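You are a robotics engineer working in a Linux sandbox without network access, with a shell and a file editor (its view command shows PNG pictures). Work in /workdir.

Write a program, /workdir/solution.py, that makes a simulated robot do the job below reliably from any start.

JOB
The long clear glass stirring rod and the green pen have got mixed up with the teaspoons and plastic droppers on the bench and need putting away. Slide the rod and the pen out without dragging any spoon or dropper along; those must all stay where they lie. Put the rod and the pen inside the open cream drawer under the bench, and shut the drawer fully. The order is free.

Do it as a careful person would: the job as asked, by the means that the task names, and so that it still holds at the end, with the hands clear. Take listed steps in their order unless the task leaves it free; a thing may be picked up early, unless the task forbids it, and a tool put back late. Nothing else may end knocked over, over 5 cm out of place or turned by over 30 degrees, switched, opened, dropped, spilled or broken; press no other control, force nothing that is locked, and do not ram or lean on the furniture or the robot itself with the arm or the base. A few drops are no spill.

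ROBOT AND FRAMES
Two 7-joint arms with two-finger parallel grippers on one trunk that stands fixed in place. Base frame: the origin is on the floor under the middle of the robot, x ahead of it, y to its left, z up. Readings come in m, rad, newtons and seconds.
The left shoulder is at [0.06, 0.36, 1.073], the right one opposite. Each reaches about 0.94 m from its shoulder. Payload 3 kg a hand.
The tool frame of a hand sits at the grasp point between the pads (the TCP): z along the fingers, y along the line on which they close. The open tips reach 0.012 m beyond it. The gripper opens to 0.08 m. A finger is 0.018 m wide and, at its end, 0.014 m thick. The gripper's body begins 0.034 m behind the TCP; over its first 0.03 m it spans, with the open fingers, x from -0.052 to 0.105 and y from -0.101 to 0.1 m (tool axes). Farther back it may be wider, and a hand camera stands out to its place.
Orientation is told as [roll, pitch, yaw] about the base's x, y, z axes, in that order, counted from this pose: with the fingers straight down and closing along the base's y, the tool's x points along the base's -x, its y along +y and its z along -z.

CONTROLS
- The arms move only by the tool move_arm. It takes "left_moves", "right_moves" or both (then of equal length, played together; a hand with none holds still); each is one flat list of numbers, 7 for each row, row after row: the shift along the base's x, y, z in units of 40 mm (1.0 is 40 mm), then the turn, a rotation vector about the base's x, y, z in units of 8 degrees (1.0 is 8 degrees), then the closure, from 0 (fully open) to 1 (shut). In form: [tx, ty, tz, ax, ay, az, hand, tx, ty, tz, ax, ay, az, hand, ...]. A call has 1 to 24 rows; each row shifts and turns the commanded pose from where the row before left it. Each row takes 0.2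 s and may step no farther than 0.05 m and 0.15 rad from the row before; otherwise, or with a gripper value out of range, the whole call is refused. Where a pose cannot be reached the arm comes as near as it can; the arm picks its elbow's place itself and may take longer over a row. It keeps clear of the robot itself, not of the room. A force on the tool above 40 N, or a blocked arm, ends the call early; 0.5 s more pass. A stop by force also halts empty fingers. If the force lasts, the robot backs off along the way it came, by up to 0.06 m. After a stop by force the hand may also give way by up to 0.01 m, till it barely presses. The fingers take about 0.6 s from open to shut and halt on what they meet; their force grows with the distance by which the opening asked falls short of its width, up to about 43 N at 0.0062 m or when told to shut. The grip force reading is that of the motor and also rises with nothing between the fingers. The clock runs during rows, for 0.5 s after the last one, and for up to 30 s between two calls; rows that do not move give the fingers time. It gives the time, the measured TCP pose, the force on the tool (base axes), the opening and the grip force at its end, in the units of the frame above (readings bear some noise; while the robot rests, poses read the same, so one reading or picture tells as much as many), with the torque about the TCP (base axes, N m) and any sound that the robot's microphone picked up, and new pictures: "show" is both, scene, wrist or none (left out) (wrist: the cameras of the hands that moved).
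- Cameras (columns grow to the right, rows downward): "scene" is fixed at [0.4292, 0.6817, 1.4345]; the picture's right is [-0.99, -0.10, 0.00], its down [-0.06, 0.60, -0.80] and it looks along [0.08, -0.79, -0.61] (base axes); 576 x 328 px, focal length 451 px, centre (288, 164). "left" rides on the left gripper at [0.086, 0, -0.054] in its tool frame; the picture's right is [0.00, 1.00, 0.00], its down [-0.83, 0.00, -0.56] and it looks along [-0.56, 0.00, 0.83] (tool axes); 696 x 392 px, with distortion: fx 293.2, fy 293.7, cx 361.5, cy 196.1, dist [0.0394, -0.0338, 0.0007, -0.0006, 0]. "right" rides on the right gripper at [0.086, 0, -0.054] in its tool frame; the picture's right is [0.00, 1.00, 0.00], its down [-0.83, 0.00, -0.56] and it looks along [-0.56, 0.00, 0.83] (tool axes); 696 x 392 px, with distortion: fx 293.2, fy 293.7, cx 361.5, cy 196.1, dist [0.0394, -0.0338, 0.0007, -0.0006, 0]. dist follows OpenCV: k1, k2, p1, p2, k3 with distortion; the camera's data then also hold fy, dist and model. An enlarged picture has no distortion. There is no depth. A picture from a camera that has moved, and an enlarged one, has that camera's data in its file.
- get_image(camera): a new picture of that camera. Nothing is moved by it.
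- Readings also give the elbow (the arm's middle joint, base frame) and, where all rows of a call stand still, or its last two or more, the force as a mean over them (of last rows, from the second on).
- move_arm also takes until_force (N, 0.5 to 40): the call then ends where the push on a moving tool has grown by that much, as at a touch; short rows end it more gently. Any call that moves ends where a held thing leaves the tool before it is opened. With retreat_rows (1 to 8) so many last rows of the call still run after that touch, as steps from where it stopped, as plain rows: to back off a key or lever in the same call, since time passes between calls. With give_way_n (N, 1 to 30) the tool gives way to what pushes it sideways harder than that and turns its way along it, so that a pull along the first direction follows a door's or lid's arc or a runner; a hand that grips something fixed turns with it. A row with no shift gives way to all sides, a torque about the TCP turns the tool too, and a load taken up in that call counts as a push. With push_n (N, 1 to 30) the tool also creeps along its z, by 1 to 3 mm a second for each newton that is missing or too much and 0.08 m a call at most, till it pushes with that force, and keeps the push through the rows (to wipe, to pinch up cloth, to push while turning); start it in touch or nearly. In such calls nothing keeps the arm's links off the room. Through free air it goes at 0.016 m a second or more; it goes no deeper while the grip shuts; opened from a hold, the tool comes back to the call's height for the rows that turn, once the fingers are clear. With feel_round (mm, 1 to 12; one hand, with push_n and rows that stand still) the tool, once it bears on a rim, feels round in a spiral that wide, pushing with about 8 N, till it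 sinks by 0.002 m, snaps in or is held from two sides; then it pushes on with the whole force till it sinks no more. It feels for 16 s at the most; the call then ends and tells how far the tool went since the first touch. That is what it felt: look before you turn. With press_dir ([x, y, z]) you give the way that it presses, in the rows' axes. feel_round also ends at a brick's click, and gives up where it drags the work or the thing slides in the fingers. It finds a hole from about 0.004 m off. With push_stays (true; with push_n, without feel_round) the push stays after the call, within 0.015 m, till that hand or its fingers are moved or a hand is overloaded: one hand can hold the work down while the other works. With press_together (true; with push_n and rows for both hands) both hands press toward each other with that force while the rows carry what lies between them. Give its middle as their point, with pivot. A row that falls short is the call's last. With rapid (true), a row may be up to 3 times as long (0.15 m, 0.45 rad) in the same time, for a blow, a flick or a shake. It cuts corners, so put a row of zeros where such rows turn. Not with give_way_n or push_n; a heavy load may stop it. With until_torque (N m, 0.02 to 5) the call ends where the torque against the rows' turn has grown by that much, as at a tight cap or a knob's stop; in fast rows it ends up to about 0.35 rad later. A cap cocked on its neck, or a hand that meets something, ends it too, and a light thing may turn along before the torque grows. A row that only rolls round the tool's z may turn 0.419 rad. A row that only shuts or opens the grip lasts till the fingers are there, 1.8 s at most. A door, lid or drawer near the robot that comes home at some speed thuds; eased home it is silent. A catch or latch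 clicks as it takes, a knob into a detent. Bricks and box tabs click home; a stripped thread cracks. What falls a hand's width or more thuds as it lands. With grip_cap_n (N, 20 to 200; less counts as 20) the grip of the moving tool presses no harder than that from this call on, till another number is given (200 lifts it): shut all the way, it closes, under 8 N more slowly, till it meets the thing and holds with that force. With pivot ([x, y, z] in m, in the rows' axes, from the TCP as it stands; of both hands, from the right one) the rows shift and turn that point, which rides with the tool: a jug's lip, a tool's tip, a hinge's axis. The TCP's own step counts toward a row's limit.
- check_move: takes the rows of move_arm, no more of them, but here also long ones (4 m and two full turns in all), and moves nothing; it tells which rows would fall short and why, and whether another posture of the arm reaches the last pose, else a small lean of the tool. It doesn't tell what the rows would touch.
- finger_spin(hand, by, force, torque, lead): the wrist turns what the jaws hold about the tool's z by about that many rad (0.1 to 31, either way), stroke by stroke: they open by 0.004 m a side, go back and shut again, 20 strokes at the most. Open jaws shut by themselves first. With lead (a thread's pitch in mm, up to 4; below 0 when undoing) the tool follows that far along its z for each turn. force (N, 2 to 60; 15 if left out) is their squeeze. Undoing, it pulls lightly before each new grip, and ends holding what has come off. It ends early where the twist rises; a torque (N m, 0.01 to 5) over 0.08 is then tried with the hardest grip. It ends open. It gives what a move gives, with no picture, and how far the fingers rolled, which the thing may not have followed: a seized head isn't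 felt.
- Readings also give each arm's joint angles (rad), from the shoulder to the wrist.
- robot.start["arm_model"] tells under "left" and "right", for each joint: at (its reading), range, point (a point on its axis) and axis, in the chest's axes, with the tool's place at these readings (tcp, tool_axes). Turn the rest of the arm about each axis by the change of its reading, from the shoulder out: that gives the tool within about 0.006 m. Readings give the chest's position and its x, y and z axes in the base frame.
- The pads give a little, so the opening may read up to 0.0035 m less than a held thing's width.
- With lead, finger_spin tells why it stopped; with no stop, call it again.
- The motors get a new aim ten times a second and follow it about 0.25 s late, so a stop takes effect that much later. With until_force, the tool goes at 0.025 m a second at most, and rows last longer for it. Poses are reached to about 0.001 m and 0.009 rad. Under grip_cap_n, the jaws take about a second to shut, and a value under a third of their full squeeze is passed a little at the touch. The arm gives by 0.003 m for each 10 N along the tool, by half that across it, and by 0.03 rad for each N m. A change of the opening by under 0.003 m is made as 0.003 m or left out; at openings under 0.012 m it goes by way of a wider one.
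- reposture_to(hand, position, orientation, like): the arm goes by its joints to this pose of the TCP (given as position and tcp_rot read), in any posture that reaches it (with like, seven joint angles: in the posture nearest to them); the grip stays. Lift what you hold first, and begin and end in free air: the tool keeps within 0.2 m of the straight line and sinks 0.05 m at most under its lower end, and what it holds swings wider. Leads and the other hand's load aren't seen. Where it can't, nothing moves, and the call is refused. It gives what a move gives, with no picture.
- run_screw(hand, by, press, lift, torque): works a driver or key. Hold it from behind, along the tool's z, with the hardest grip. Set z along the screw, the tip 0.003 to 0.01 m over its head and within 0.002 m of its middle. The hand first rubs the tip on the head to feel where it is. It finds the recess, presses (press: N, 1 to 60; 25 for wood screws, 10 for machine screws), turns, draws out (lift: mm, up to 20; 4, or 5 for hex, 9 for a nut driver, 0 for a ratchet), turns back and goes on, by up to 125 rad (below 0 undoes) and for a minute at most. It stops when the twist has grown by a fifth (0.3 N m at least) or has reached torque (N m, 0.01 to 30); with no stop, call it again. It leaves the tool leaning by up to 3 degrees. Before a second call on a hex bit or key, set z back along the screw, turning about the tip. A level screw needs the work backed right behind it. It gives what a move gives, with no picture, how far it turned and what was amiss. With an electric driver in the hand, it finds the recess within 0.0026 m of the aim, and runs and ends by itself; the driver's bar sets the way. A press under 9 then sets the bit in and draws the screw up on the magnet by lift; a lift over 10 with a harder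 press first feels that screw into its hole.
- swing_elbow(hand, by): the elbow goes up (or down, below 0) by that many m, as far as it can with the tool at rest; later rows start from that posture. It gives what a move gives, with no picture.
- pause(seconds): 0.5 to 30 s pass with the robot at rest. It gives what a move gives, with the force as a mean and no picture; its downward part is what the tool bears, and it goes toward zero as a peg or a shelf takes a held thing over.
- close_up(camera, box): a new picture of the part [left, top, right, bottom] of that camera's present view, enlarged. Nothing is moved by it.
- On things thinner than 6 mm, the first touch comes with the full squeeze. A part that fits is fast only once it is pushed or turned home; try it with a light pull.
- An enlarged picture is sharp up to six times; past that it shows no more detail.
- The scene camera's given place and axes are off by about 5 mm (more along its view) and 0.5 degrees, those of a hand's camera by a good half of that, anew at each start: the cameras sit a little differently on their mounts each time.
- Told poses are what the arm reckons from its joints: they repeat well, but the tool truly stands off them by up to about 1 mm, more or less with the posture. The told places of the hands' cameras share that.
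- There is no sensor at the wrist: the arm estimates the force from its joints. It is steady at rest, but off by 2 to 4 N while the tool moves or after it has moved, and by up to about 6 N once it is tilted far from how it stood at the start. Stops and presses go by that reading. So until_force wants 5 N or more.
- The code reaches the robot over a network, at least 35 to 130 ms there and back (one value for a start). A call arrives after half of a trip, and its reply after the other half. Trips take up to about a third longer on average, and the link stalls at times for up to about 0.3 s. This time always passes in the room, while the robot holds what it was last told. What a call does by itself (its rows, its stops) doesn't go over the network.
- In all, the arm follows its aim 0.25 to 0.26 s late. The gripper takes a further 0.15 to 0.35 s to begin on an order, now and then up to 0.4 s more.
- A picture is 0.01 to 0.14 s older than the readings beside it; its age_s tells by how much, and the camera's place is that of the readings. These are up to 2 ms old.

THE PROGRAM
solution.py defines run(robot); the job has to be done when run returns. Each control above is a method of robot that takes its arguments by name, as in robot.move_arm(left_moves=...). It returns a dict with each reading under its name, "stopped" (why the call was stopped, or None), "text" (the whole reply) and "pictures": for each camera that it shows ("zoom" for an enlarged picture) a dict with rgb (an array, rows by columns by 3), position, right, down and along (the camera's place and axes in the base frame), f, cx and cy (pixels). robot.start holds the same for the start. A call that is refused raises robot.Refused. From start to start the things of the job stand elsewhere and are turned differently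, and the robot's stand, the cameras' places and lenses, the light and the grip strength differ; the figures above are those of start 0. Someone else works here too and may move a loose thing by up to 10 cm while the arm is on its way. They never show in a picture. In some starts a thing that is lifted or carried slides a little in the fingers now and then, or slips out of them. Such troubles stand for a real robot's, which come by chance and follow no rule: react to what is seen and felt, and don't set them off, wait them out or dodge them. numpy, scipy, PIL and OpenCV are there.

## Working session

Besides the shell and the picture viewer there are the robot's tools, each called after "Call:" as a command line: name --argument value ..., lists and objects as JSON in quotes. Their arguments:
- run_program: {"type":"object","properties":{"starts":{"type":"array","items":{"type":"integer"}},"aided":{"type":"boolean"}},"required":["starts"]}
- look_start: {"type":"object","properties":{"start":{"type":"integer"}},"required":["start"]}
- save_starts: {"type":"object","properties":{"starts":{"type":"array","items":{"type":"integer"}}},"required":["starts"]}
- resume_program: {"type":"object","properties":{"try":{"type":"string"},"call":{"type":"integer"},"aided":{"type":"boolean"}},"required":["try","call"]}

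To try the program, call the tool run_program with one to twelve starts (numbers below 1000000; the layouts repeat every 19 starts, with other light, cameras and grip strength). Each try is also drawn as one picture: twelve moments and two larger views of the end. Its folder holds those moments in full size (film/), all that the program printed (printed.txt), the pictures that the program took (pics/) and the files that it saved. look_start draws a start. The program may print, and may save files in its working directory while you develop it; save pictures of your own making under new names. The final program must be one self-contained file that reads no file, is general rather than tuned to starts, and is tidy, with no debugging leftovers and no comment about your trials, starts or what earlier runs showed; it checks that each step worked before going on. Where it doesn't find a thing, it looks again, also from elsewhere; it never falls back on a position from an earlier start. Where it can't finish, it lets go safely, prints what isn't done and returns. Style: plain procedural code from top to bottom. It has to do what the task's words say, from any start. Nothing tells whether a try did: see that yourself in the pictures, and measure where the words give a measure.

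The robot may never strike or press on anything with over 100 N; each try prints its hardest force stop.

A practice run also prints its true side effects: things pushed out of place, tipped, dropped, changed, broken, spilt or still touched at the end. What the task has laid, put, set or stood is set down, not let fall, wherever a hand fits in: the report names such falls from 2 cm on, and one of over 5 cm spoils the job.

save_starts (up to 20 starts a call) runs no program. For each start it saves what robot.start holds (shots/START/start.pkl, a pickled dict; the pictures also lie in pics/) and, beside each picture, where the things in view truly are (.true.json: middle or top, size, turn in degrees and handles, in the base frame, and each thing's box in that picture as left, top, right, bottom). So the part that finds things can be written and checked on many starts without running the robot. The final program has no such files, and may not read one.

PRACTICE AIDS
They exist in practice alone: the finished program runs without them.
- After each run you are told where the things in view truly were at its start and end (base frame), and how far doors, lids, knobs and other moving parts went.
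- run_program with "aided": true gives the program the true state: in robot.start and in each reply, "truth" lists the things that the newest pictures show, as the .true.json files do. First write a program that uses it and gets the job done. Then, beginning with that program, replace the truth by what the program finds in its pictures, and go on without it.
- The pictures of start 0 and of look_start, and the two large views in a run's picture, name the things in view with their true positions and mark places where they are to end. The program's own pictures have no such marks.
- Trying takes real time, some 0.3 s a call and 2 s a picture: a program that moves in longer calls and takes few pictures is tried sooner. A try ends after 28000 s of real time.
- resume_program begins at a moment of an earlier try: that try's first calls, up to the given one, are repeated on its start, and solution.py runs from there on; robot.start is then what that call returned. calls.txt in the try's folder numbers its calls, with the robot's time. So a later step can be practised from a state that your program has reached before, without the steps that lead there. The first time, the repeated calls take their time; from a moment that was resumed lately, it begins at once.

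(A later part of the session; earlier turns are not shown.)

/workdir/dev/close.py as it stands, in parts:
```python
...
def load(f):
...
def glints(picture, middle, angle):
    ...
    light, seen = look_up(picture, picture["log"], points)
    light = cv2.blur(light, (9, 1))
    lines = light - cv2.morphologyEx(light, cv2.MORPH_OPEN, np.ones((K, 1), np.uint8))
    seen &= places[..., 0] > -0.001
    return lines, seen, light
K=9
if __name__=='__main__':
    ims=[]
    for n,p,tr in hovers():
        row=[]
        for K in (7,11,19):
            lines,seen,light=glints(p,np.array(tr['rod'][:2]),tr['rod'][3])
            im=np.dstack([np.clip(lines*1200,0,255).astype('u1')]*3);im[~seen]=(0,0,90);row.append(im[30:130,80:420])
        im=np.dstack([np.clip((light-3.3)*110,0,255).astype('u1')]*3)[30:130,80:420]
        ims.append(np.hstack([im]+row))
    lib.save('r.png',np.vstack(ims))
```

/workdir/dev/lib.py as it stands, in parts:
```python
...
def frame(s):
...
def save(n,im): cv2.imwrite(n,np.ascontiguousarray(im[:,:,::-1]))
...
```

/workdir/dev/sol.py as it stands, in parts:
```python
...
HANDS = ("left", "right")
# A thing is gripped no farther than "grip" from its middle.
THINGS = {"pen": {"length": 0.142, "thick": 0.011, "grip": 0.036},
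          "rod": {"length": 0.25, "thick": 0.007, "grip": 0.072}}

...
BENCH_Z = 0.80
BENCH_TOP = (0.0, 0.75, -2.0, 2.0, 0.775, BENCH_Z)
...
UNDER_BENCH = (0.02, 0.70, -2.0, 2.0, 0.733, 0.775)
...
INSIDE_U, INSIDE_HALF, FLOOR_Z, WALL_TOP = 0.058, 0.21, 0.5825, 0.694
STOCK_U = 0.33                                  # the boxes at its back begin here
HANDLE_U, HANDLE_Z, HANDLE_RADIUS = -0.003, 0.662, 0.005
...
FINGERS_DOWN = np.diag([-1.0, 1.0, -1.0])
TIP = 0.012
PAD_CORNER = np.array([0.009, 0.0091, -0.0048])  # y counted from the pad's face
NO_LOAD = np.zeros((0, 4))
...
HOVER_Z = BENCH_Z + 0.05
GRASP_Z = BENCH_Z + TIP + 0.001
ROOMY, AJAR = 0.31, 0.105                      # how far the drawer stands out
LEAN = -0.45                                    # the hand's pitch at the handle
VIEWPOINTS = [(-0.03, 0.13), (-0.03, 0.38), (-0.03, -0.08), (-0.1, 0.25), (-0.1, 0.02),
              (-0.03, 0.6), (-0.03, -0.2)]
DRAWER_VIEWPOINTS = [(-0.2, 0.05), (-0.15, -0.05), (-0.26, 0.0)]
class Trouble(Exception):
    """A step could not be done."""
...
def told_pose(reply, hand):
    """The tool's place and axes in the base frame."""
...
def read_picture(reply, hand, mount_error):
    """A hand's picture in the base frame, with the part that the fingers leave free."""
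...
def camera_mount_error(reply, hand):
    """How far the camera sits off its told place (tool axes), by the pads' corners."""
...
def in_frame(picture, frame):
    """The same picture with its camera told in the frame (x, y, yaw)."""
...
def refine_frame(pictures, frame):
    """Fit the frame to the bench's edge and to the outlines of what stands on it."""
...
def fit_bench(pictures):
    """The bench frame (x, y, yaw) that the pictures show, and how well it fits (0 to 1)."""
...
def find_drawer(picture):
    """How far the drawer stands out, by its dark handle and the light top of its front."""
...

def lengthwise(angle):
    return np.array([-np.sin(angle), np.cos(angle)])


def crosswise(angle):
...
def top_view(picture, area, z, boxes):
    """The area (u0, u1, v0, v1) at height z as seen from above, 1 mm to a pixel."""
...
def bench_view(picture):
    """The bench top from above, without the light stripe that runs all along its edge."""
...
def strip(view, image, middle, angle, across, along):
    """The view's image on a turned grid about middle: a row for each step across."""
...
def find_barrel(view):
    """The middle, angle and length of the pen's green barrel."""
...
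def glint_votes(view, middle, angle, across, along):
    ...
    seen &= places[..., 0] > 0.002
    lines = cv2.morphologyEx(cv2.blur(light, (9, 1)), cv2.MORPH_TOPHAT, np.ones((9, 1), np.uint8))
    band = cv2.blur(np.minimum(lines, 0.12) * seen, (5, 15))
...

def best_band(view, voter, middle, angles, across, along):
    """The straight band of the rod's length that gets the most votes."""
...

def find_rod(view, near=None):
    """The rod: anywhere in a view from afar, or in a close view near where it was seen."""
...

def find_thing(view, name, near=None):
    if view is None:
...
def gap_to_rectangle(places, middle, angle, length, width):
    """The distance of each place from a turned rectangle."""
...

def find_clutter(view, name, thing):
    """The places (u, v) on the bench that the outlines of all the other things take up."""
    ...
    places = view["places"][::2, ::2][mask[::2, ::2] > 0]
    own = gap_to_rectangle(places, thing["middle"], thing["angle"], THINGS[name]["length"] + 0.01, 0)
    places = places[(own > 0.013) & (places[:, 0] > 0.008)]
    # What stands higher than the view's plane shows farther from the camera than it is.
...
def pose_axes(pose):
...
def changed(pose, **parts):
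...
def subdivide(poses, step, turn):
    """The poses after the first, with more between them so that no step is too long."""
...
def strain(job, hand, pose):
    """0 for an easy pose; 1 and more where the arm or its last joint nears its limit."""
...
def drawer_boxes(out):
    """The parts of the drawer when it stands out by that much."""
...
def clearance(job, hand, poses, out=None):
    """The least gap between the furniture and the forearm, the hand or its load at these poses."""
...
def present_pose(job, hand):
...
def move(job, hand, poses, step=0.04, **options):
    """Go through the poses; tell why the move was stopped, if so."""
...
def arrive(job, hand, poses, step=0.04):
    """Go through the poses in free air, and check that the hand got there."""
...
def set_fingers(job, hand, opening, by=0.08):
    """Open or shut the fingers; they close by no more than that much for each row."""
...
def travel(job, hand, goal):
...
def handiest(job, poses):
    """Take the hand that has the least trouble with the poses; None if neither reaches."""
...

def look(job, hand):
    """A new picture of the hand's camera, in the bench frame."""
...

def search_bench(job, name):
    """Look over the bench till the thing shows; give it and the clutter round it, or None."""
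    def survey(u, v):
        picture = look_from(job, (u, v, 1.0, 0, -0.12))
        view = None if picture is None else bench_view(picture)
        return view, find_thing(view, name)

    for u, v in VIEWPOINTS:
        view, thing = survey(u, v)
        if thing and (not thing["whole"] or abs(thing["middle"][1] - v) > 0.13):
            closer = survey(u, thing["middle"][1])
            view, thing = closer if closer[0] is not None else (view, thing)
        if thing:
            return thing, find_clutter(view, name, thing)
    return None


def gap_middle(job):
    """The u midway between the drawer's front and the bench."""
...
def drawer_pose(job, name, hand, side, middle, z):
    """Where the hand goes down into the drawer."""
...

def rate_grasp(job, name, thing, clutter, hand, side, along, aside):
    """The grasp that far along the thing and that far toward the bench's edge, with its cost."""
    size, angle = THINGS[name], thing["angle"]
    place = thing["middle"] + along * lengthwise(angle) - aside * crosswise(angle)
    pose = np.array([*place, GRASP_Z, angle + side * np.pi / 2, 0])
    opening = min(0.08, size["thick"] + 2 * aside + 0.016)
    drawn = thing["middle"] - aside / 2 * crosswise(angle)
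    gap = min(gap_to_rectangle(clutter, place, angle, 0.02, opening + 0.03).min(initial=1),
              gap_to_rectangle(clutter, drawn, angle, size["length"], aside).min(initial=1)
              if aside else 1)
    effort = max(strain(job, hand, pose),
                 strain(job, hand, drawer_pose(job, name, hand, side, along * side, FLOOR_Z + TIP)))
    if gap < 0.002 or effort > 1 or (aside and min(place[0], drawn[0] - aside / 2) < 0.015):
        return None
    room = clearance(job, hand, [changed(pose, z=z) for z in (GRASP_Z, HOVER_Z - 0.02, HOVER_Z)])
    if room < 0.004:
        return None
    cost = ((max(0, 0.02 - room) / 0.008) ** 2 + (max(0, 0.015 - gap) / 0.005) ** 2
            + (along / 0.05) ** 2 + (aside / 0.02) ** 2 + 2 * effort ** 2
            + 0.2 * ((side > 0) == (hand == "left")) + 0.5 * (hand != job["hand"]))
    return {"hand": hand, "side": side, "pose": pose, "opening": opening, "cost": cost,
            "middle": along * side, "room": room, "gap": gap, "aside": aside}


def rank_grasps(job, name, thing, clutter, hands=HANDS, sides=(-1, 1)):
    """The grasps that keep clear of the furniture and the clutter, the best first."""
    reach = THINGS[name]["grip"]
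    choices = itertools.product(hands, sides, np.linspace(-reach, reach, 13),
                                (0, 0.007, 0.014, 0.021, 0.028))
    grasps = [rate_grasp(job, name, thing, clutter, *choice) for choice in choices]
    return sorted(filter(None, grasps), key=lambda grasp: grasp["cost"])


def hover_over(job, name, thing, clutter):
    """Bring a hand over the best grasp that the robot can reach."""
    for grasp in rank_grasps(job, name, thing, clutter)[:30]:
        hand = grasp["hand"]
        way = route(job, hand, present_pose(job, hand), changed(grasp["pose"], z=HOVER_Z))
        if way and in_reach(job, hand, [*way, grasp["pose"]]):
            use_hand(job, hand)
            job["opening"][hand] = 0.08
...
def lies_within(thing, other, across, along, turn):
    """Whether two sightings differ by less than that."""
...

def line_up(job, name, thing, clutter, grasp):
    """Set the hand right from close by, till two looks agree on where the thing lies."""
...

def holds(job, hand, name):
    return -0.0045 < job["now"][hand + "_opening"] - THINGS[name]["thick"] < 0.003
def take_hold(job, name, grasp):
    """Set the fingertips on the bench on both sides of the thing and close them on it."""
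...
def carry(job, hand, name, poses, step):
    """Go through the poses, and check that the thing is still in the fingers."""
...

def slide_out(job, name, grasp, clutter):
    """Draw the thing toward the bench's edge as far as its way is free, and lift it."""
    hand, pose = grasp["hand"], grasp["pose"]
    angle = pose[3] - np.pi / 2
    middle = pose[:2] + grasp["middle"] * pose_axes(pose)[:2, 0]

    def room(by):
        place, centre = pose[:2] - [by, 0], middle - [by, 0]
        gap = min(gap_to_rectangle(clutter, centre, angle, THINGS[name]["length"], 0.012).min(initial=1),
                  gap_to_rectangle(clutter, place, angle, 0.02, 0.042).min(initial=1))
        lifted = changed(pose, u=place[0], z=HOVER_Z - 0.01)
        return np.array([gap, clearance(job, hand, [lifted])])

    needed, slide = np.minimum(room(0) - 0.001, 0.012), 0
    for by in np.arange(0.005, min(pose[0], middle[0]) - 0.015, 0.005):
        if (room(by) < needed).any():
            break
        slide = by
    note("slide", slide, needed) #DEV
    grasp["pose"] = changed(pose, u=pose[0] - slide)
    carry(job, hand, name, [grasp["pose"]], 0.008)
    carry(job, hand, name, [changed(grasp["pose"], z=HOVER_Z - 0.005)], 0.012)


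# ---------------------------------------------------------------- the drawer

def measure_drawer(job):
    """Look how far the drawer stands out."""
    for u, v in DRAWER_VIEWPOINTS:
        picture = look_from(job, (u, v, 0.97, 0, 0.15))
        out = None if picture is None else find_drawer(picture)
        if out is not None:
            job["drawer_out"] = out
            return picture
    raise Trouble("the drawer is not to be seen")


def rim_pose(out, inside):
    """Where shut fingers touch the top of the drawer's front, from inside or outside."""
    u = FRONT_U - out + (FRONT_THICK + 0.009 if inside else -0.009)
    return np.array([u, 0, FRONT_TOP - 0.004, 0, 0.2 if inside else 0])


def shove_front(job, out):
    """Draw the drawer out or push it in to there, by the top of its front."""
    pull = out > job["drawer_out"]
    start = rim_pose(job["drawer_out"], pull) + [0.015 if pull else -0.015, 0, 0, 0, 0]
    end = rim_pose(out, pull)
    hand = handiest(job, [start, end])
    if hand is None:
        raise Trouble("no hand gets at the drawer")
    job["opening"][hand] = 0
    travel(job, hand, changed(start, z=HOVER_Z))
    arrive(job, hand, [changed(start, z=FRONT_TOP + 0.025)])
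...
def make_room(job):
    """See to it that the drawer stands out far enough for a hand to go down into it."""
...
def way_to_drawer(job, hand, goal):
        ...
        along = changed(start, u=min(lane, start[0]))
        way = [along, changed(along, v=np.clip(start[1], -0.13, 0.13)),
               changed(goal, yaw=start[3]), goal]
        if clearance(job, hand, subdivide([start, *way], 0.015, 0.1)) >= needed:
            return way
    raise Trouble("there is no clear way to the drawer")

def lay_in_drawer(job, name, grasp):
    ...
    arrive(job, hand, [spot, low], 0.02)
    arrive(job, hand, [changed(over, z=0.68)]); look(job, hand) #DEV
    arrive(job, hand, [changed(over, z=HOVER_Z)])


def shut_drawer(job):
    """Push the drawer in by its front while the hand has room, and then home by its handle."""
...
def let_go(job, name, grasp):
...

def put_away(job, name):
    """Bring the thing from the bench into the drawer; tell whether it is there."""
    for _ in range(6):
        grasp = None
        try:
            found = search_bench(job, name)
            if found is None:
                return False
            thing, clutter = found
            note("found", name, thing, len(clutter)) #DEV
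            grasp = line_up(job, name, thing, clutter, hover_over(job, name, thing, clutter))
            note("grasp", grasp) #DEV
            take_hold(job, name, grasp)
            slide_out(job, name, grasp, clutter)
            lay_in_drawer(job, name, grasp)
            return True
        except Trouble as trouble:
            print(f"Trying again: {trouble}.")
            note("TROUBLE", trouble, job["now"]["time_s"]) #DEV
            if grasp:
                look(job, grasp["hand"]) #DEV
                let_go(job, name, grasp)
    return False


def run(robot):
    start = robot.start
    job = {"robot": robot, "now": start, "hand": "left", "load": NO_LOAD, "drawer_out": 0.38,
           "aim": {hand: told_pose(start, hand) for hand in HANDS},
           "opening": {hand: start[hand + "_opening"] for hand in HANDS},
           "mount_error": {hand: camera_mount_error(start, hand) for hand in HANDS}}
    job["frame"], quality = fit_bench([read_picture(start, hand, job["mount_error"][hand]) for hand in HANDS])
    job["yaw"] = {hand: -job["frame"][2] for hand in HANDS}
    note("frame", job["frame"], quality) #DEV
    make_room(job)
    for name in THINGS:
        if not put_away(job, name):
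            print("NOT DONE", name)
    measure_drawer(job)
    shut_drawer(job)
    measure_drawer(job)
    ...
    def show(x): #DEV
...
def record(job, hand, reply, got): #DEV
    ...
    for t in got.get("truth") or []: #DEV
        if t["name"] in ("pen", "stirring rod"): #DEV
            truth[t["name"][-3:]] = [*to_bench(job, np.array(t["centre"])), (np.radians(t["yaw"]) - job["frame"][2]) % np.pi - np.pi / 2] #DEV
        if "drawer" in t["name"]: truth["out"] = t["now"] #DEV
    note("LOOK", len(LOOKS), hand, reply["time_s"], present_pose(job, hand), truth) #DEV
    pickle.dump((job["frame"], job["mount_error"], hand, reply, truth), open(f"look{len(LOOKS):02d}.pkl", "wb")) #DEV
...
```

View /workdir/dev/r.png

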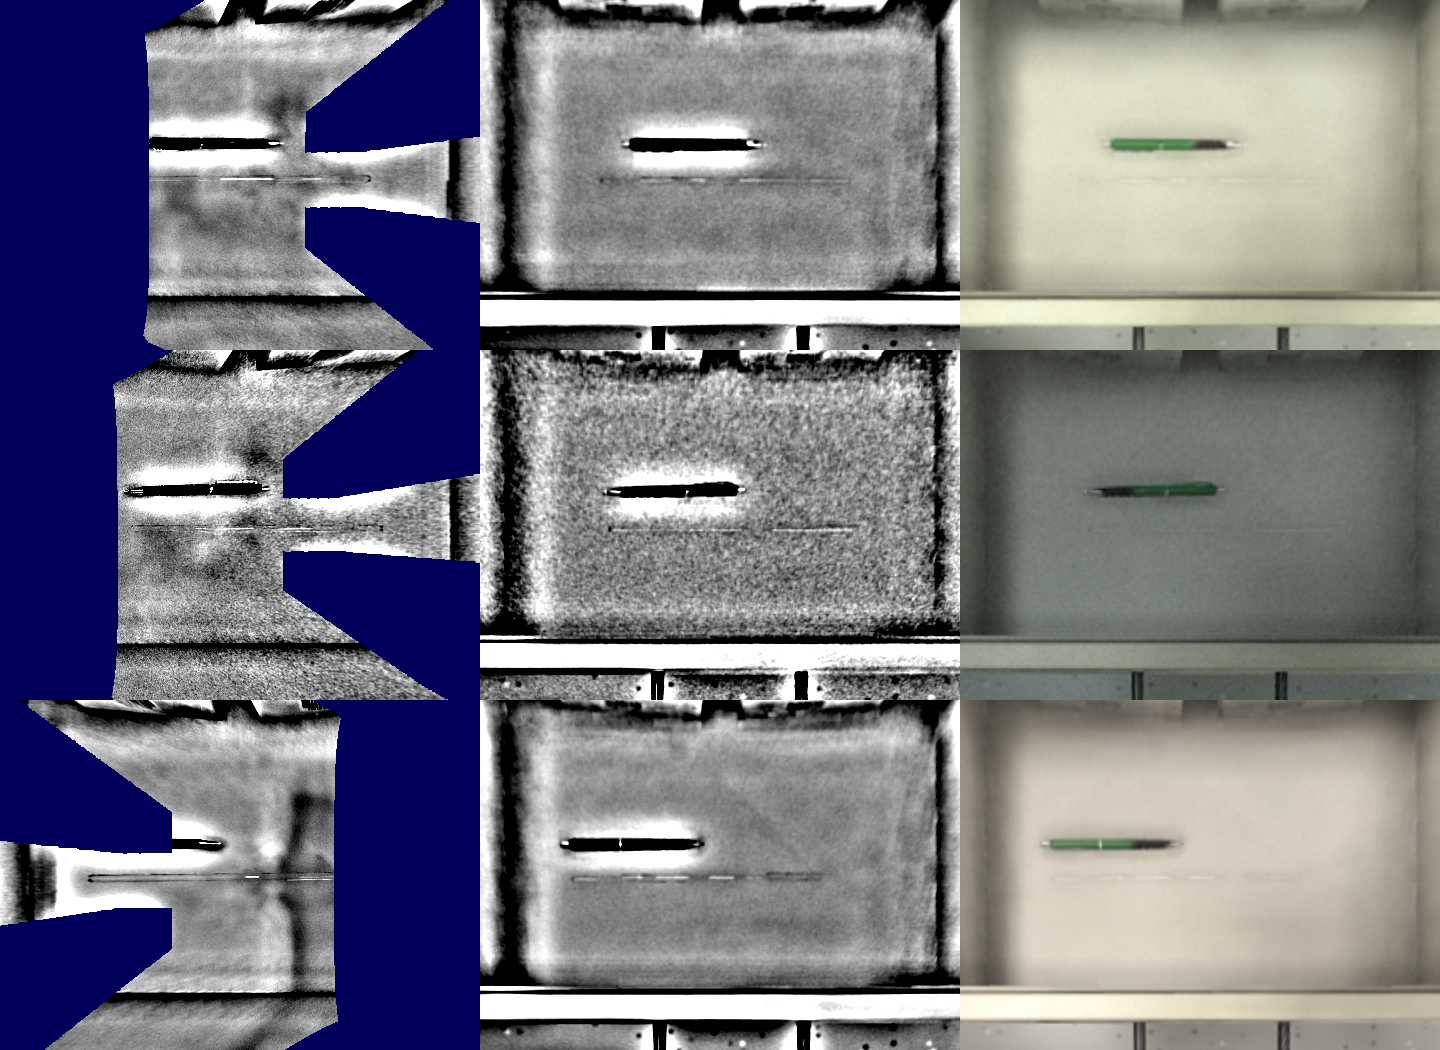

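```bash
cd /workdir/dev; cat > t_floor.py <<'E'
import close,sol,lib,numpy as np,cv2,sys,glob,time
from sol import *
def floor_view(picture,out):
    area=(INSIDE_U-out+0.004,STOCK_U-out-0.02,-INSIDE_HALF+0.008,INSIDE_HALF-0.008)
    return top_view(picture,area,FLOOR_Z+0.004,[BENCH_TOP,UNDER_BENCH]+drawer_boxes(out))
def crease_votes(view, middle, angle, across, along):
    plain = view["seen"] & (cv2.erode(view["excess"], np.ones((13, 13), np.uint8)) > -0.15)
    shows = cv2.erode(strip(view, plain.astype(np.float32), middle, angle, across, along), np.ones((9, 5), np.uint8)) > 0.99
    fine=cv2.GaussianBlur(view["light"],(0,0),1.0)
    light = cv2.blur(strip(view, fine, middle, angle, across, along), (5, 1))
    crease = cv2.blur(np.abs(2*light-np.roll(light,2,0)-np.roll(light,-2,0)),(1,5))
    grain = np.median(crease[shows]) if shows.any() else 1
    return (np.tanh((crease/grain-1)/2)) * shows, shows
if __name__=='__main__':
  for f in sorted(glob.glob('../runs/*/look*.pkl')):
    p,tr,t=close.load(f)
    if not(abs(t[2]-.97)<.01 and t[0]<-.1 and tr.get('out',0)>.2): continue
    t0=time.time();v=floor_view(p,tr['out'])
    corners = v["places"][0, 0], v["places"][-1, -1]
    half = np.linalg.norm(corners[1] - corners[0]) / 2 + 0.02
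    rod = best_band(v, crease_votes, np.mean(corners, 0), np.radians(np.arange(-90, 90, 1.0)),np.arange(-half, half, 0.001), np.arange(-half, half, 0.004))
    pen=find_barrel(v)
    print(f[8:-4],'ROD' if tr.get('rod',[0,0,1])[2]<.7 else '-','%.2f'%rod['score'],rod['middle'].round(3),np.round(tr.get('rod',[0,0])[:2],3) if tr.get('rod',[0,0,1])[2]<.7 else '','PEN' if tr.get('pen',[0,0,1])[2]<.7 else '-',pen is not None,'%.1f'%(time.time()-t0))
E
python3 t_floor.py
```

```text
007_start3/look00 - 0.75 [ 0.028 -0.002]  - False 0.6
007_start3/look01 - 0.87 [-0.204  0.07 ]  - False 0.6
008_start3/look00 - 0.71 [ 0.025 -0.07 ]  - False 0.6
008_start3/look01 - 0.77 [-0.122  0.197]  - False 0.6
008_start3/look13 - 0.70 [-0.103  0.175]  PEN True 0.6
009_start12/look00 - 0.35 [-0.019  0.195]  - False 0.6
009_start16/look00 - 0.66 [0.027 0.041]  - False 0.6
009_start16/look01 - 0.82 [-0.21  -0.067]  - False 0.6
009_start16/look14 ROD 0.98 [-0.132 -0.023] [-0.129 -0.023] PEN True 0.6
009_start17/look00 - 0.67 [-0.03   0.174]  - False 0.6
009_start17/look01 - 0.80 [-0.205  0.071]  - False 0.6
009_start17/look10 ROD 0.85 [-0.124  0.003] [-0.121  0.002] PEN True 0.6
009_start2/look00 - 0.50 [-0.069  0.181]  - False 0.6
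009_start2/look01 - 0.58 [-0.123  0.174]  - False 0.6
009_start2/look13 ROD 1.00 [-0.125  0.001] [-0.127  0.   ] PEN True 0.4
009_start7/look00 - 0.86 [ 0.027 -0.066]  - False 0.4
009_start7/look01 - 0.88 [-0.231  0.069]  - False 0.5
009_start7/look13 ROD 1.00 [-0.129  0.001] [-0.129 -0.002] PEN True 0.5
010_start12/look00 - 0.36 [0.028 0.068]  - False 0.4
011_start0/look00 - 0.67 [-0.03   0.174]  - False 0.4
011_start0/look01 - 0.79 [-0.106  0.176]  - False 0.4
011_start0/look19 - 0.62 [-0.231 -0.067]  PEN True 0.4
011_start1/look00 - 0.68 [0.029 0.041]  - False 0.5
011_start1/look01 - 0.68 [-0.231  0.069]  - False 0.5
011_start1/look12 ROD 0.94 [-0.129 -0.003] [-0.129 -0.005] PEN True 0.4
011_start12/look00 - 0.33 [ 0.029 -0.054]  - False 0.4
011_start12/look01 - 0.38 [-0.126  0.197]  - False 0.5
011_start12/look11 ROD 0.75 [-0.13  -0.018] [-0.128 -0.015] PEN True 0.5
011_start4/look00 - 0.40 [-0.071  0.175]  - False 0.4
011_start4/look01 - 0.44 [-0.128  0.197]  - False 0.5
011_start4/look19 ROD 0.93 [-0.131 -0.007] [-0.131 -0.005] - False 0.5
011_start5/look00 - 0.83 [0.012 0.007]  - False 0.4
011_start5/look01 - 0.96 [-0.207  0.07 ]  - False 0.5
011_start5/look12 ROD 0.97 [-0.126  0.025] [-0.127  0.023] PEN True 0.4
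011_start6/look00 - 0.77 [0.055 0.022]  - False 0.4
011_start6/look01 - 0.96 [-0.207  0.07 ]  - False 0.5
011_start6/look11 ROD 1.00 [-0.124  0.018] [-0.126  0.013] PEN True 0.4
```

```bash
cd /workdir/dev; python3 - <<'E'
s=open('t_floor.py').read()
a=s.index('def crease_votes');b=s.index("if __name__")
s=s[:a]+'''def crease_votes(view, middle, angle, across, along):
    plain = view["seen"] & (cv2.erode(view["excess"], np.ones((13, 13), np.uint8)) > -0.15)
    shows = strip(view, plain.astype(np.float32), middle, angle, across, along) > 0.99
    fine = cv2.GaussianBlur(view["light"], (0, 0), 0.8)
    light = cv2.blur(strip(view, fine, middle, angle, across, along), (5, 1))
    bend = 2 * light - np.roll(light, 2, 0) - np.roll(light, -2, 0)
    crease = cv2.blur(np.abs(bend - cv2.blur(bend,(1,7))), (1, 5))
    shows = cv2.erode(shows.astype(np.uint8), np.ones((15, 5), np.uint8)) > 0
    grain = np.median(crease[shows]) if shows.any() else 1
    return np.tanh((crease - grain) / (2*grain + EPS)) * shows, shows
EPS=float(sys.argv[1])
'''+s[b:]
s=s.replace("    print(f[8:-4],'ROD'","    R.setdefault(tr.get('rod',[0,0,1])[2]<.7,[]).append('%.2f'%rod['score'])\n    if len(sys.argv)>2: print(f[8:-4],'ROD'").replace("if __name__=='__main__':","R={}\nif __name__=='__main__':")+"  for k in R: print(k,' '.join(R[k]))\n"
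open('t_floor.py','w').write(s)
E
python3 t_floor.py 0 & python3 t_floor.py 0.004 & python3 t_floor.py 0.01; wait
```

```text
False 0.10 0.23 0.10 0.15 0.14 0.18 0.16 0.33 0.08 0.14 0.12 0.17 0.10 0.26 0.17 0.07 0.14 0.15 0.12 0.17 0.16 0.22 0.10 0.16 0.11 0.31 0.16 0.37
True 0.80 0.37 0.92 0.76 0.65 0.61 0.73 0.67 0.77
False 0.18 0.40 0.18 0.27 0.24 0.24 0.30 0.56 0.16 0.26 0.20 0.28 0.20 0.48 0.24 0.14 0.27 0.25 0.20 0.29 0.22 0.31 0.16 0.25 0.21 0.55 0.30 0.63
True 0.89 0.54 0.99 0.94 0.81 0.71 0.84 0.85 0.93
False 0.39 0.68 0.36 0.49 0.47 0.31 0.57 0.90 0.38 0.61 0.35 0.49 0.56 0.90 0.32 0.34 0.61 0.43 0.38 0.52 0.30 0.42 0.30 0.39 0.48 0.94 0.65 0.96
True 0.97 0.79 1.00 1.00 0.92 0.78 0.92 0.98 1.00
```

```bash
cd /workdir/dev; cat > v_fl.py <<'E'
import sys;sys.argv=['','0.01']
from t_floor import *
ims=[]
for f in ['011_start6/look01','009_start17/look10','011_start5/look01','009_start2/look01']:
    p,tr,t=close.load('../runs/'+f+'.pkl');v=floor_view(p,tr['out'])
    vo,sh=crease_votes(v,np.array([-.11,0]),0,np.arange(-.16,.16,.001),np.arange(-.22,.22,.001))
    li=strip(v,v['light']-cv2.GaussianBlur(v['light'],(0,0),5),np.array([-.11,0]),0,np.arange(-.16,.16,.001),np.arange(-.22,.22,.001))
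    ims.append(np.hstack([np.clip(li*3000+128,0,255),np.clip(vo*200+50,0,255)]).astype('u1'))
cv2.imwrite('r.png',np.vstack([np.hstack(ims[:2]),np.hstack(ims[2:])]))
E
python3 v_fl.py
```

```text
(no output)
```

View /workdir/dev/r.png

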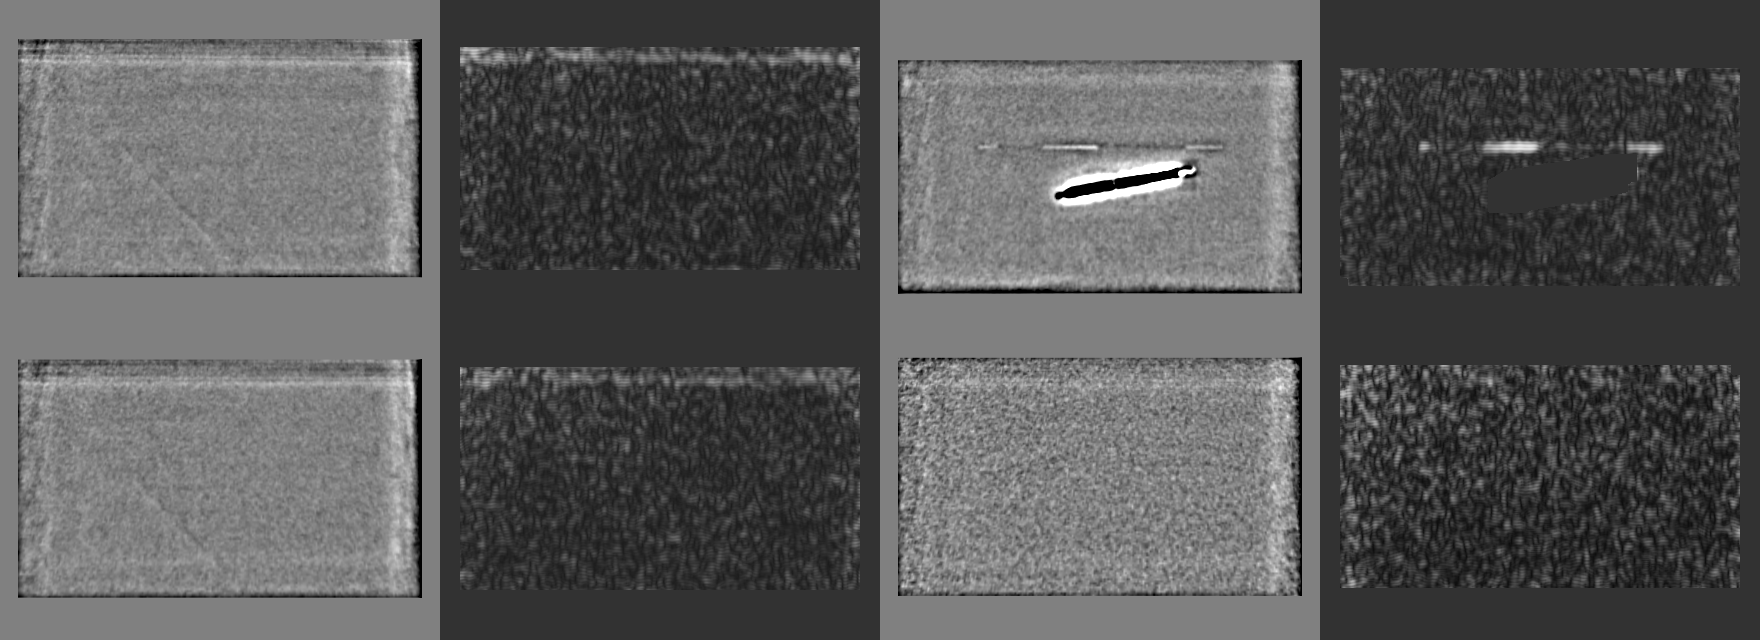

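```bash
cd /workdir/dev; cp -r parts parts_v1; python3 - <<'E'
import re
def sub(f,a,b,n=1):
    s=open('parts/'+f).read();assert s.count(a)>=1,(f,a);open('parts/'+f,'w').write(s.replace(a,b) if n==0 else s.replace(a,b,n))
def cut(f,a,b,new):
    s=open('parts/'+f).read();i=s.index(a);j=s.index(b,i) if b else len(s);open('parts/'+f,'w').write(s[:i]+new+s[j:])

sub('10_head.py','"grip": 0.036}','"grip": 0.04}')
sub('10_head.py','"grip": 0.072}','"grip": 0.08}')
sub('10_head.py','TIP = 0.012\n','TIP, FINGER_WIDE, FINGER_THICK = 0.012, 0.018, 0.014\n')

cut('40_things.py','    lines = cv2.morphologyEx(cv2.blur(light','def best_band','''    light = cv2.blur(light, (9, 1))
    lines = [cv2.morphologyEx(light, cv2.MORPH_TOPHAT, np.ones((n, 1), np.uint8)) for n in (9, 21)]
    band = cv2.blur(np.minimum(lines, 0.12).mean(0) * seen, (5, 15))
    shows = cv2.blur(seen.astype(np.float32), (5, 15)) > 0.7
    grain = np.median(band[shows]) if shows.any() else 0
    return (np.tanh((band - grain) / 0.06) - 0.3) * shows, shows


def crease_votes(view, middle, angle, across, along):
    """Where fine lines run over a light, plain floor, which is all that glass shows there."""
    plain = view["seen"] & (cv2.erode(view["excess"], np.ones((13, 13), np.uint8)) > -0.15)
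    shows = strip(view, plain.astype(np.float32), middle, angle, across, along) > 0.99
    shows = cv2.erode(shows.astype(np.uint8), np.ones((15, 5), np.uint8)) > 0
    light = strip(view, cv2.GaussianBlur(view["light"], (0, 0), 0.8), middle, angle, across, along)
    light = cv2.blur(light, (5, 1))
    bend = 2 * light - np.roll(light, 2, 0) - np.roll(light, -2, 0)
    crease = cv2.blur(np.abs(bend - cv2.blur(bend, (1, 7))), (1, 5))
    grain = np.median(crease[shows]) if shows.any() else 0
    return np.tanh((crease - grain) / (2 * grain + 0.01)) * shows, shows


''')
cut('40_things.py','def find_rod','def find_thing','''def best_band_anywhere(view, voter):
    """The best band in the whole view, at any angle."""
    corners = view["places"][0, 0], view["places"][-1, -1]
    half = np.linalg.norm(corners[1] - corners[0]) / 2 + 0.02
    band = best_band(view, voter, np.mean(corners, 0), np.radians(np.arange(-90, 90, 1.5)),
                     np.arange(-half, half, 0.001), np.arange(-half, half, 0.004))
    return best_band(view, voter, band["middle"], band["angle"] + FINE_ANGLES,
                     np.arange(-0.02, 0.02, 0.001), np.arange(-0.25, 0.25, 0.002))


def find_rod(view, near=None):
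    """The rod: anywhere in a view from afar, or in a close view near where it was seen."""
    if near:
        rod = best_band(view, glint_votes, near["middle"], near["angle"] + FINE_ANGLES,
                        np.arange(-0.018, 0.018, 0.0005), np.arange(-0.25, 0.25, 0.001))
    else:
        rod = best_band_anywhere(view, band_votes)
    note("rod", rod) #DEV
    return rod if rod["score"] > (0.18 if near else 0.22) else None


''')
sub('40_things.py','whole.\n\ndef lengthwise','whole.\n\nFINE_ANGLES = np.radians(np.arange(-4, 4.1, 0.25))\n\n\ndef lengthwise')
sub('40_things.py','def find_clutter','''def least_gap(clutter, middle, angle, length, width):
    return gap_to_rectangle(clutter, middle, angle, length, width).min(initial=1)


def find_clutter''')
sub('40_things.py','''    own = gap_to_rectangle(places, thing["middle"], thing["angle"], THINGS[name]["length"] + 0.01, 0)
''','''    length = THINGS[name]["length"] + 0.01
    own = gap_to_rectangle(places, thing["middle"], thing["angle"], length, 0)
''')

cut('60_move.py','def look(job',None,'''def take_picture(job, hand):
    """A new picture of the hand's camera, in the base frame."""
    reply = {**job["now"], "pictures": job["robot"].get_image(camera=hand)["pictures"]} #FINAL
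    got = job["robot"].get_image(camera=hand); reply = {**job["now"], "pictures": got["pictures"]}; record(job, hand, reply, got) #DEV
    return read_picture(reply, hand, job["mount_error"][hand])


def look(job):
    """A new picture of the working hand's camera, in the bench frame."""
    return in_frame(take_picture(job, job["hand"]), job["frame"])


def go_to_look(job, pose):
    """Bring an open hand to that pose; tell whether one gets there."""
    pose = np.array(pose, float)
    hand = handiest(job, [pose])
    if hand is None or clearance(job, hand, [pose]) < 0.015:
        return False
    job["opening"][hand] = 0.08
    travel(job, hand, pose)
    return True


def locate_bench(job):
    """Find the bench frame, from farther back if need be, and refine it from close by."""
    pictures = [read_picture(job["now"], hand, job["mount_error"][hand]) for hand in HANDS]
    job["frame"], quality = fit_bench(pictures)
    for _ in range(2):
        if quality < SURE_FIT:
            back = [-1, 0, 0.5, 0, 0, 0, 0] * 2
            job["now"] = job["robot"].move_arm(left_moves=back, right_moves=back)
            pictures = [take_picture(job, hand) for hand in HANDS]
            job["frame"], quality = fit_bench(pictures)
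    note("frame", job["frame"], quality) #DEV
    if quality < SURE_FIT:
        raise Trouble("the bench is not to be seen")
    job["aim"] = {hand: told_pose(job["now"], hand) for hand in HANDS}
    job["yaw"] = {hand: -job["frame"][2] for hand in HANDS}
    if go_to_look(job, (*VIEWPOINTS[0], *SURVEY)):
        job["frame"] = refine_frame([*pictures, take_picture(job, job["hand"])], job["frame"])
    note("frame", job["frame"]) #DEV


''')
sub('10_head.py','VIEWPOINTS = [(-0.03, 0.13)','SURE_FIT = 0.45                                 # the least match of bench and pictures\nSURVEY = (1.0, 0, -0.12)                        # height, yaw and pitch to look over the bench\nVIEWPOINTS = [(-0.03, 0.13)')

cut('70_pick.py','def search_bench','def gap_middle','''def search_bench(job, name):
    """Look over the bench till the thing shows; give it and the clutter round it."""
    def survey(u, v):
        view = bench_view(look(job)) if go_to_look(job, (u, v, *SURVEY)) else None
        return view, find_thing(view, name)

    for u, v in VIEWPOINTS:
        view, thing = survey(u, v)
        if thing and (not thing["whole"] or abs(thing["middle"][1] - v) > 0.13):
            closer = survey(u, thing["middle"][1])
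            view, thing = closer if closer[0] is not None else (view, thing)
        if thing:
            return thing, find_clutter(view, name, thing)
    raise Trouble(f"the {name} is not to be seen on the bench")


''')
cut('70_pick.py','def rate_grasp','def hover_over','''def rate_grasp(job, name, thing, clutter, hand, side, along, aside):
    """The grasp that far along the thing and that far toward the bench's edge, with its cost."""
    size, angle = THINGS[name], thing["angle"]
    place = thing["middle"] + along * lengthwise(angle) - aside * crosswise(angle)
    pose = np.array([*place, GRASP_Z, angle + side * np.pi / 2, 0])
    span = size["thick"] + 2 * aside
    gap = least_gap(clutter, place, angle, FINGER_WIDE + 0.002, span + 2 * FINGER_THICK)
    drawn = thing["middle"] - aside / 2 * crosswise(angle)
    if aside:
        gap = min(gap, 2 * least_gap(clutter, drawn, angle, size["length"], aside))
    set_down = drawer_pose(job, name, hand, side, along * side, FLOOR_Z + TIP)
    effort = max(strain(job, hand, pose), strain(job, hand, set_down))
    if gap < 0.002 or effort > 1 or (aside and min(place[0], drawn[0] - aside / 2) < 0.015):
        return None
    room = clearance(job, hand, [changed(pose, z=z) for z in (GRASP_Z, HOVER_Z - 0.02, HOVER_Z)])
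    if room < 0.004:
        return None
    cost = ((max(0, 0.02 - room) / 0.008) ** 2 + (max(0, 0.022 - gap) / 0.005) ** 2
            + (along / 0.05) ** 2 + (aside / 0.02) ** 2 + 2 * effort ** 2
            + 0.2 * ((side > 0) == (hand == "left")) + 0.5 * (hand != job["hand"]))
    opening = min(0.08, span + np.clip(gap, 0.006, 0.016))
    return {"hand": hand, "side": side, "pose": pose, "opening": opening, "cost": cost,
            "room": room, "gap": gap, "aside": aside, #DEV
            "middle": along * side}


def rank_grasps(job, name, thing, clutter, hands=HANDS, sides=(-1, 1)):
    """The grasps that keep clear of the furniture and the clutter, the best first."""
    reach = THINGS[name]["grip"]
    choices = itertools.product(hands, sides, np.linspace(-reach, reach, 13),
                                (0, 0.007, 0.014, 0.021, 0.028, 0.032))
    grasps = [rate_grasp(job, name, thing, clutter, *choice) for choice in choices]
    return sorted(filter(None, grasps), key=lambda grasp: grasp["cost"])


''')
cut('70_pick.py','def line_up','def holds','''def line_up(job, name, thing, clutter, grasp, sure):
    """Set the hand right from close by, till two looks agree on where the thing lies.

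    If the place is sure, it stands even where the close look is unclear.
    """
    hand, before = grasp["hand"], None
    for _ in range(5):
        seen = find_thing(bench_view(look(job)), name, thing)
        note("line", name, seen) #DEV
        if seen is None or not lies_within(thing, seen, 0.01, 0.035, 0.1):
            break
        if before and lies_within(before, seen, 0.002, 0.03, 0.025):
            return grasp
        angle = seen["angle"] + np.pi * np.round((thing["angle"] - seen["angle"]) / np.pi)
        unsure = 0 if seen["whole"] else (thing["middle"] - seen["middle"]) @ lengthwise(angle)
        before = seen
        fresh = {"middle": seen["middle"] + unsure * lengthwise(angle), "angle": angle}
        grasps = rank_grasps(job, name, fresh, clutter, [hand], [grasp["side"]])
        if not grasps:
            break
        here = present_pose(job, hand)[:2]
        grasp = min(grasps, key=lambda g: g["cost"] + 40 * np.linalg.norm(g["pose"][:2] - here))
        travel(job, hand, changed(grasp["pose"], z=HOVER_Z))
    if not sure:
        raise Trouble(f"the {name} no longer lies where it was seen")
    return grasp


def touch_down(job, hand, pose, level):
    """Lower the hand till it touches, and tell how high over the level its tips then are."""
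    arrive(job, hand, [changed(pose, z=level + TIP + 0.02)], 0.025)
    move(job, hand, [changed(pose, z=level + TIP - 0.007)], 0.0015, until_force=6)
    note("touch", job["now"]["stopped"], present_pose(job, hand), job["now"][hand + "_ft_force"]) #DEV
    return present_pose(job, hand)[2] - TIP - level


''')
sub('70_pick.py','''    hand = grasp["hand"]
    height = touch_down(job, hand, grasp["pose"], BENCH_Z)
''','''    hand = grasp["hand"]
    set_fingers(job, hand, grasp["opening"])
    height = touch_down(job, hand, grasp["pose"], BENCH_Z)
''')
cut('70_pick.py','def slide_out',None,'''def slide_out(job, name, grasp, clutter):
    """Slide the thing clear, toward the bench's edge or else lengthwise, and lift it."""
    hand, pose = grasp["hand"], grasp["pose"]
    size, angle = THINGS[name], pose[3] - grasp["side"] * np.pi / 2
    middle = pose[:2] + grasp["middle"] * pose_axes(pose)[:2, 0]
    span = size["thick"] + 2 * FINGER_THICK

    def room(shift):
        gap = min(least_gap(clutter, middle + shift, angle, size["length"], size["thick"]),
                  least_gap(clutter, pose[:2] + shift, angle, FINGER_WIDE, span))
        lifted = np.array([*pose[:2] + shift, HOVER_Z - 0.01, *pose[3:]])
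        to_edge = min(pose[0], middle[0]) + shift[0] - 0.006
        return np.array([gap, clearance(job, hand, [lifted]), to_edge])

    def free_way(direction, most):
        shifts = np.outer(np.arange(0.005, most + 0.001, 0.005), direction)
        free = itertools.takewhile(lambda shift: (room(shift) >= needed).all(), shifts)
        return [np.zeros(2), *free][-1]

    needed = np.minimum(room(np.zeros(2)) - 0.001, 0.012)
    inward = -np.copysign(1, middle[1]) * lengthwise(angle)
    ways = [free_way([-1, 0], 0.15), free_way(inward, 0.025), free_way(-inward, 0.02)]
    shift = ways[0] if ways[0][0] < -0.012 else max(ways, key=np.linalg.norm)
    note("slide", shift, needed) #DEV
    grasp["pose"] = pose + [*shift, 0, 0, 0]
    carry(job, hand, name, [grasp["pose"]], 0.008)
    carry(job, hand, name, [changed(grasp["pose"], z=HOVER_Z - 0.005)], 0.012)


''')

cut('80_drawer.py','def measure_drawer','def rim_pose','''def measure_drawer(job):
    """Look how far the drawer stands out; give the picture."""
    for u, v in DRAWER_VIEWPOINTS:
        if go_to_look(job, (u, v, 0.97, 0, 0.15)):
            picture = look(job)
            out = find_drawer(picture)
            if out is not None:
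                job["drawer_out"] = out
                return picture
    raise Trouble("the drawer is not to be seen")


def shows_in_drawer(job, name):
    """Look whether the thing lies on the drawer's floor."""
    picture = measure_drawer(job)
    out, front = job["drawer_out"], 0.03 if name == "rod" else 0
    area = (INSIDE_U - out + front, STOCK_U - out - 0.02, 0.008 - INSIDE_HALF, INSIDE_HALF - 0.008)
    view = top_view(picture, area, FLOOR_Z + 0.004, [BENCH_TOP, UNDER_BENCH] + drawer_boxes(out))
    if view is None:
        return False
    if name == "pen":
        return find_barrel(view) is not None
    note("in drawer", best_band_anywhere(view, crease_votes)) #DEV
    return best_band_anywhere(view, crease_votes)["score"] > 0.26


''')
sub('80_drawer.py','''        way = [along, changed(along, v=np.clip(start[1], -0.13, 0.13)),
               changed(goal, yaw=start[3]), goal]
        if clearance(job, hand, subdivide([start, *way], 0.015, 0.1)) >= needed:
            return way
''','''        for v in (goal[1], np.clip(start[1], -0.13, 0.13)):
            way = [along, changed(along, v=v), changed(goal, yaw=start[3]), goal]
            if clearance(job, hand, subdivide([start, *way], 0.015, 0.1)) >= needed:
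                return way
''')
sub('80_drawer.py','''    arrive(job, hand, [changed(over, z=0.68)]); look(job, hand) #DEV
''','')
cut('80_drawer.py','def shut_drawer',None,'''def press_handle(job, force):
    """Ease the drawer in by its handle, till the push has grown by that much at its stop."""
    home = np.array([HANDLE_U - (HANDLE_RADIUS + 0.009) / np.cos(LEAN), 0, HANDLE_Z, 0, LEAN])
    start = home - [job["drawer_out"] + 0.025, 0, 0, 0, 0]
    hand = handiest(job, [start, home])
    if hand is None:
        raise Trouble("no hand gets at the drawer's handle")
    job["opening"][hand] = 0
    travel(job, hand, changed(start, z=HOVER_Z))
    arrive(job, hand, [start])
    if not move(job, hand, [home - [0.015, 0, 0, 0, 0]], 0.005, until_force=38):
        note("push1", job["now"]["stopped"], present_pose(job, hand) - home, job["now"][hand + "_ft_force"]) #DEV
        move(job, hand, [home + [0.02, 0, 0, 0, 0]], 0.0016, until_force=force)
    note("push2", job["now"]["stopped"], present_pose(job, hand) - home, job["now"][hand + "_ft_force"]) #DEV
    job["drawer_out"] = max(0, home[0] - present_pose(job, hand)[0])
    away = home - [job["drawer_out"] + 0.07, 0, 0, 0, 0]
    arrive(job, hand, [away, changed(away, u=away[0] - 0.03, z=HOVER_Z)])


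def shut_drawer(job):
    """Push the drawer in by its front while the hand has room, and then home by its handle."""
    measure_drawer(job)
    for force in (14, 22, 30):
        if job["drawer_out"] > AJAR + 0.02:
            shove_front(job, AJAR)
        if job["drawer_out"] < AJAR + 0.03:
            press_handle(job, force)
        measure_drawer(job)
        if job["drawer_out"] < SHUT:
            return
    raise Trouble(f"the drawer still stands out by {job['drawer_out']:.3f} m")


''')
sub('10_head.py','ROOMY, AJAR = 0.31, 0.105                      # how','ROOMY, AJAR, SHUT = 0.31, 0.105, 0.0045         # how')

cut('90_run.py','def put_away',None,'''def put_away(job, name):
    """Make one try at bringing the thing from the bench into the drawer."""
    thing, clutter = search_bench(job, name)
    note("found", name, thing, len(clutter)) #DEV
    sure = name in job["seen"] and lies_within(job["seen"][name], thing, 0.005, 0.015, 0.05)
    job["seen"][name] = thing
    grasp = line_up(job, name, thing, clutter, hover_over(job, name, thing, clutter), sure)
    note("grasp", grasp) #DEV
    try:
        take_hold(job, name, grasp)
        slide_out(job, name, grasp, clutter)
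        lay_in_drawer(job, name, grasp)
    except (Trouble, job["robot"].Refused) as trouble:
        note("HOLD", trouble, job["now"]["time_s"], present_pose(job, grasp["hand"]), job["now"][grasp["hand"] + "_opening"], [l for l in job["now"]["text"].split("\\n") if not l.startswith(("left", "right", "chest", "time"))]); look(job) #DEV
        let_go(job, name, grasp)
        if not shows_in_drawer(job, name):
            raise


def run(robot):
    start = robot.start
    job = {"robot": robot, "now": start, "hand": "left", "load": NO_LOAD, "seen": {},
           "drawer_out": 0.38, "opening": dict.fromkeys(HANDS, 0.08),
           "mount_error": {hand: camera_mount_error(start, hand) for hand in HANDS}}
    undone = {name: f"the {name} is not known to be in the drawer" for name in THINGS}
    undone["drawer"] = "the drawer is not shut"
    try:
        locate_bench(job)
        make_room(job)
        for _, name, _ in itertools.product(range(2), THINGS, range(3)):
            try:
                if name in undone:
                    put_away(job, name)
                    del undone[name]
            except (Trouble, robot.Refused) as trouble:
                print(f"Setback: {trouble}.")
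                note("TROUBLE", trouble, job["now"]["time_s"]) #DEV
        note("check", shows_in_drawer(job, "pen"), shows_in_drawer(job, "rod")) #DEV
        shut_drawer(job)
        del undone["drawer"]
    except (Trouble, robot.Refused) as trouble:
        print(f"Giving up: {trouble}.")
    if undone:
        print("Not done: " + "; ".join(undone.values()) + ".")
    else:
        print("The rod and the pen are in the drawer, and the drawer is shut.")


''')
E
sed -i 's/if t\["name"\] in ("pen", "stirring rod")/if "frame" in job and t["name"] in ("pen", "stirring rod")/; s/present_pose(job, hand), truth) #DEV/present_pose(job, hand) if "yaw" in job else "", truth) #DEV/' parts/99_dev.py
python3 build.py dev; python3 -m pyflakes sol.py 2>&1 | head; cat > t_g.py <<'E'
import lib,sol,pickle,numpy as np,v_clut,itertools,sys,time
from sol import *
f=sys.argv[1];name=sys.argv[2]
fr,me,h,r,tr=pickle.load(open(f,'rb'))
p=v_clut.look(f);v=bench_view(p);th=find_thing(v,name);cl=find_clutter(v,name,th)
job={'frame':fr,'hand':h,'load':NO_LOAD,'drawer_out':.308}
t=time.time();G=rank_grasps(job,name,th,cl);print(th,len(G),time.time()-t)
for g in G[:6]: print({k:np.round(x,3) if not isinstance(x,str) else x for k,x in g.items()}.values())
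im=v_clut.show(p,name)
lib.save('r.png',cv2.resize(im,None,fx=2,fy=2))
E
python3 t_g.py ../runs/011_start4/look06.pkl pen | sed 's/np.float64//g'
```

```text
python3.13: No module named pyflakes
{'middle': array([0.06154615, 0.40097463]), 'angle': (0.020479779857168312), 'tip': array([-0.02047835,  0.9997903 ]), 'whole': np.True_} 87 0.3732264041900635
dict_values(['left', np.int64(-1), array([ 0.047,  0.441,  0.813, -1.55 ,  0.   ]), (0.05), (6.331), (0.022), (0.011), (0.014), (-0.04)])
dict_values(['left', np.int64(-1), array([ 0.054,  0.441,  0.813, -1.55 ,  0.   ]), (0.036), (6.386), (0.015), (0.011), (0.007), (-0.04)])
dict_values(['left', np.int64(-1), array([ 0.047,  0.434,  0.813, -1.55 ,  0.   ]), (0.05), (6.692), (0.022), (0.011), (0.014), (-0.033)])
dict_values(['left', np.int64(-1), array([ 0.054,  0.434,  0.813, -1.55 ,  0.   ]), (0.036), (6.769), (0.015), (0.011), (0.007), (-0.033)])
dict_values(['left', np.int64(-1), array([ 0.04 ,  0.441,  0.813, -1.55 ,  0.   ]), (0.064), (6.944), (0.029), (0.011), (0.021), (-0.04)])
dict_values(['left', np.int64(-1), array([ 0.04 ,  0.434,  0.813, -1.55 ,  0.   ]), (0.064), (7.304), (0.029), (0.011), (0.021), (-0.033)])
```

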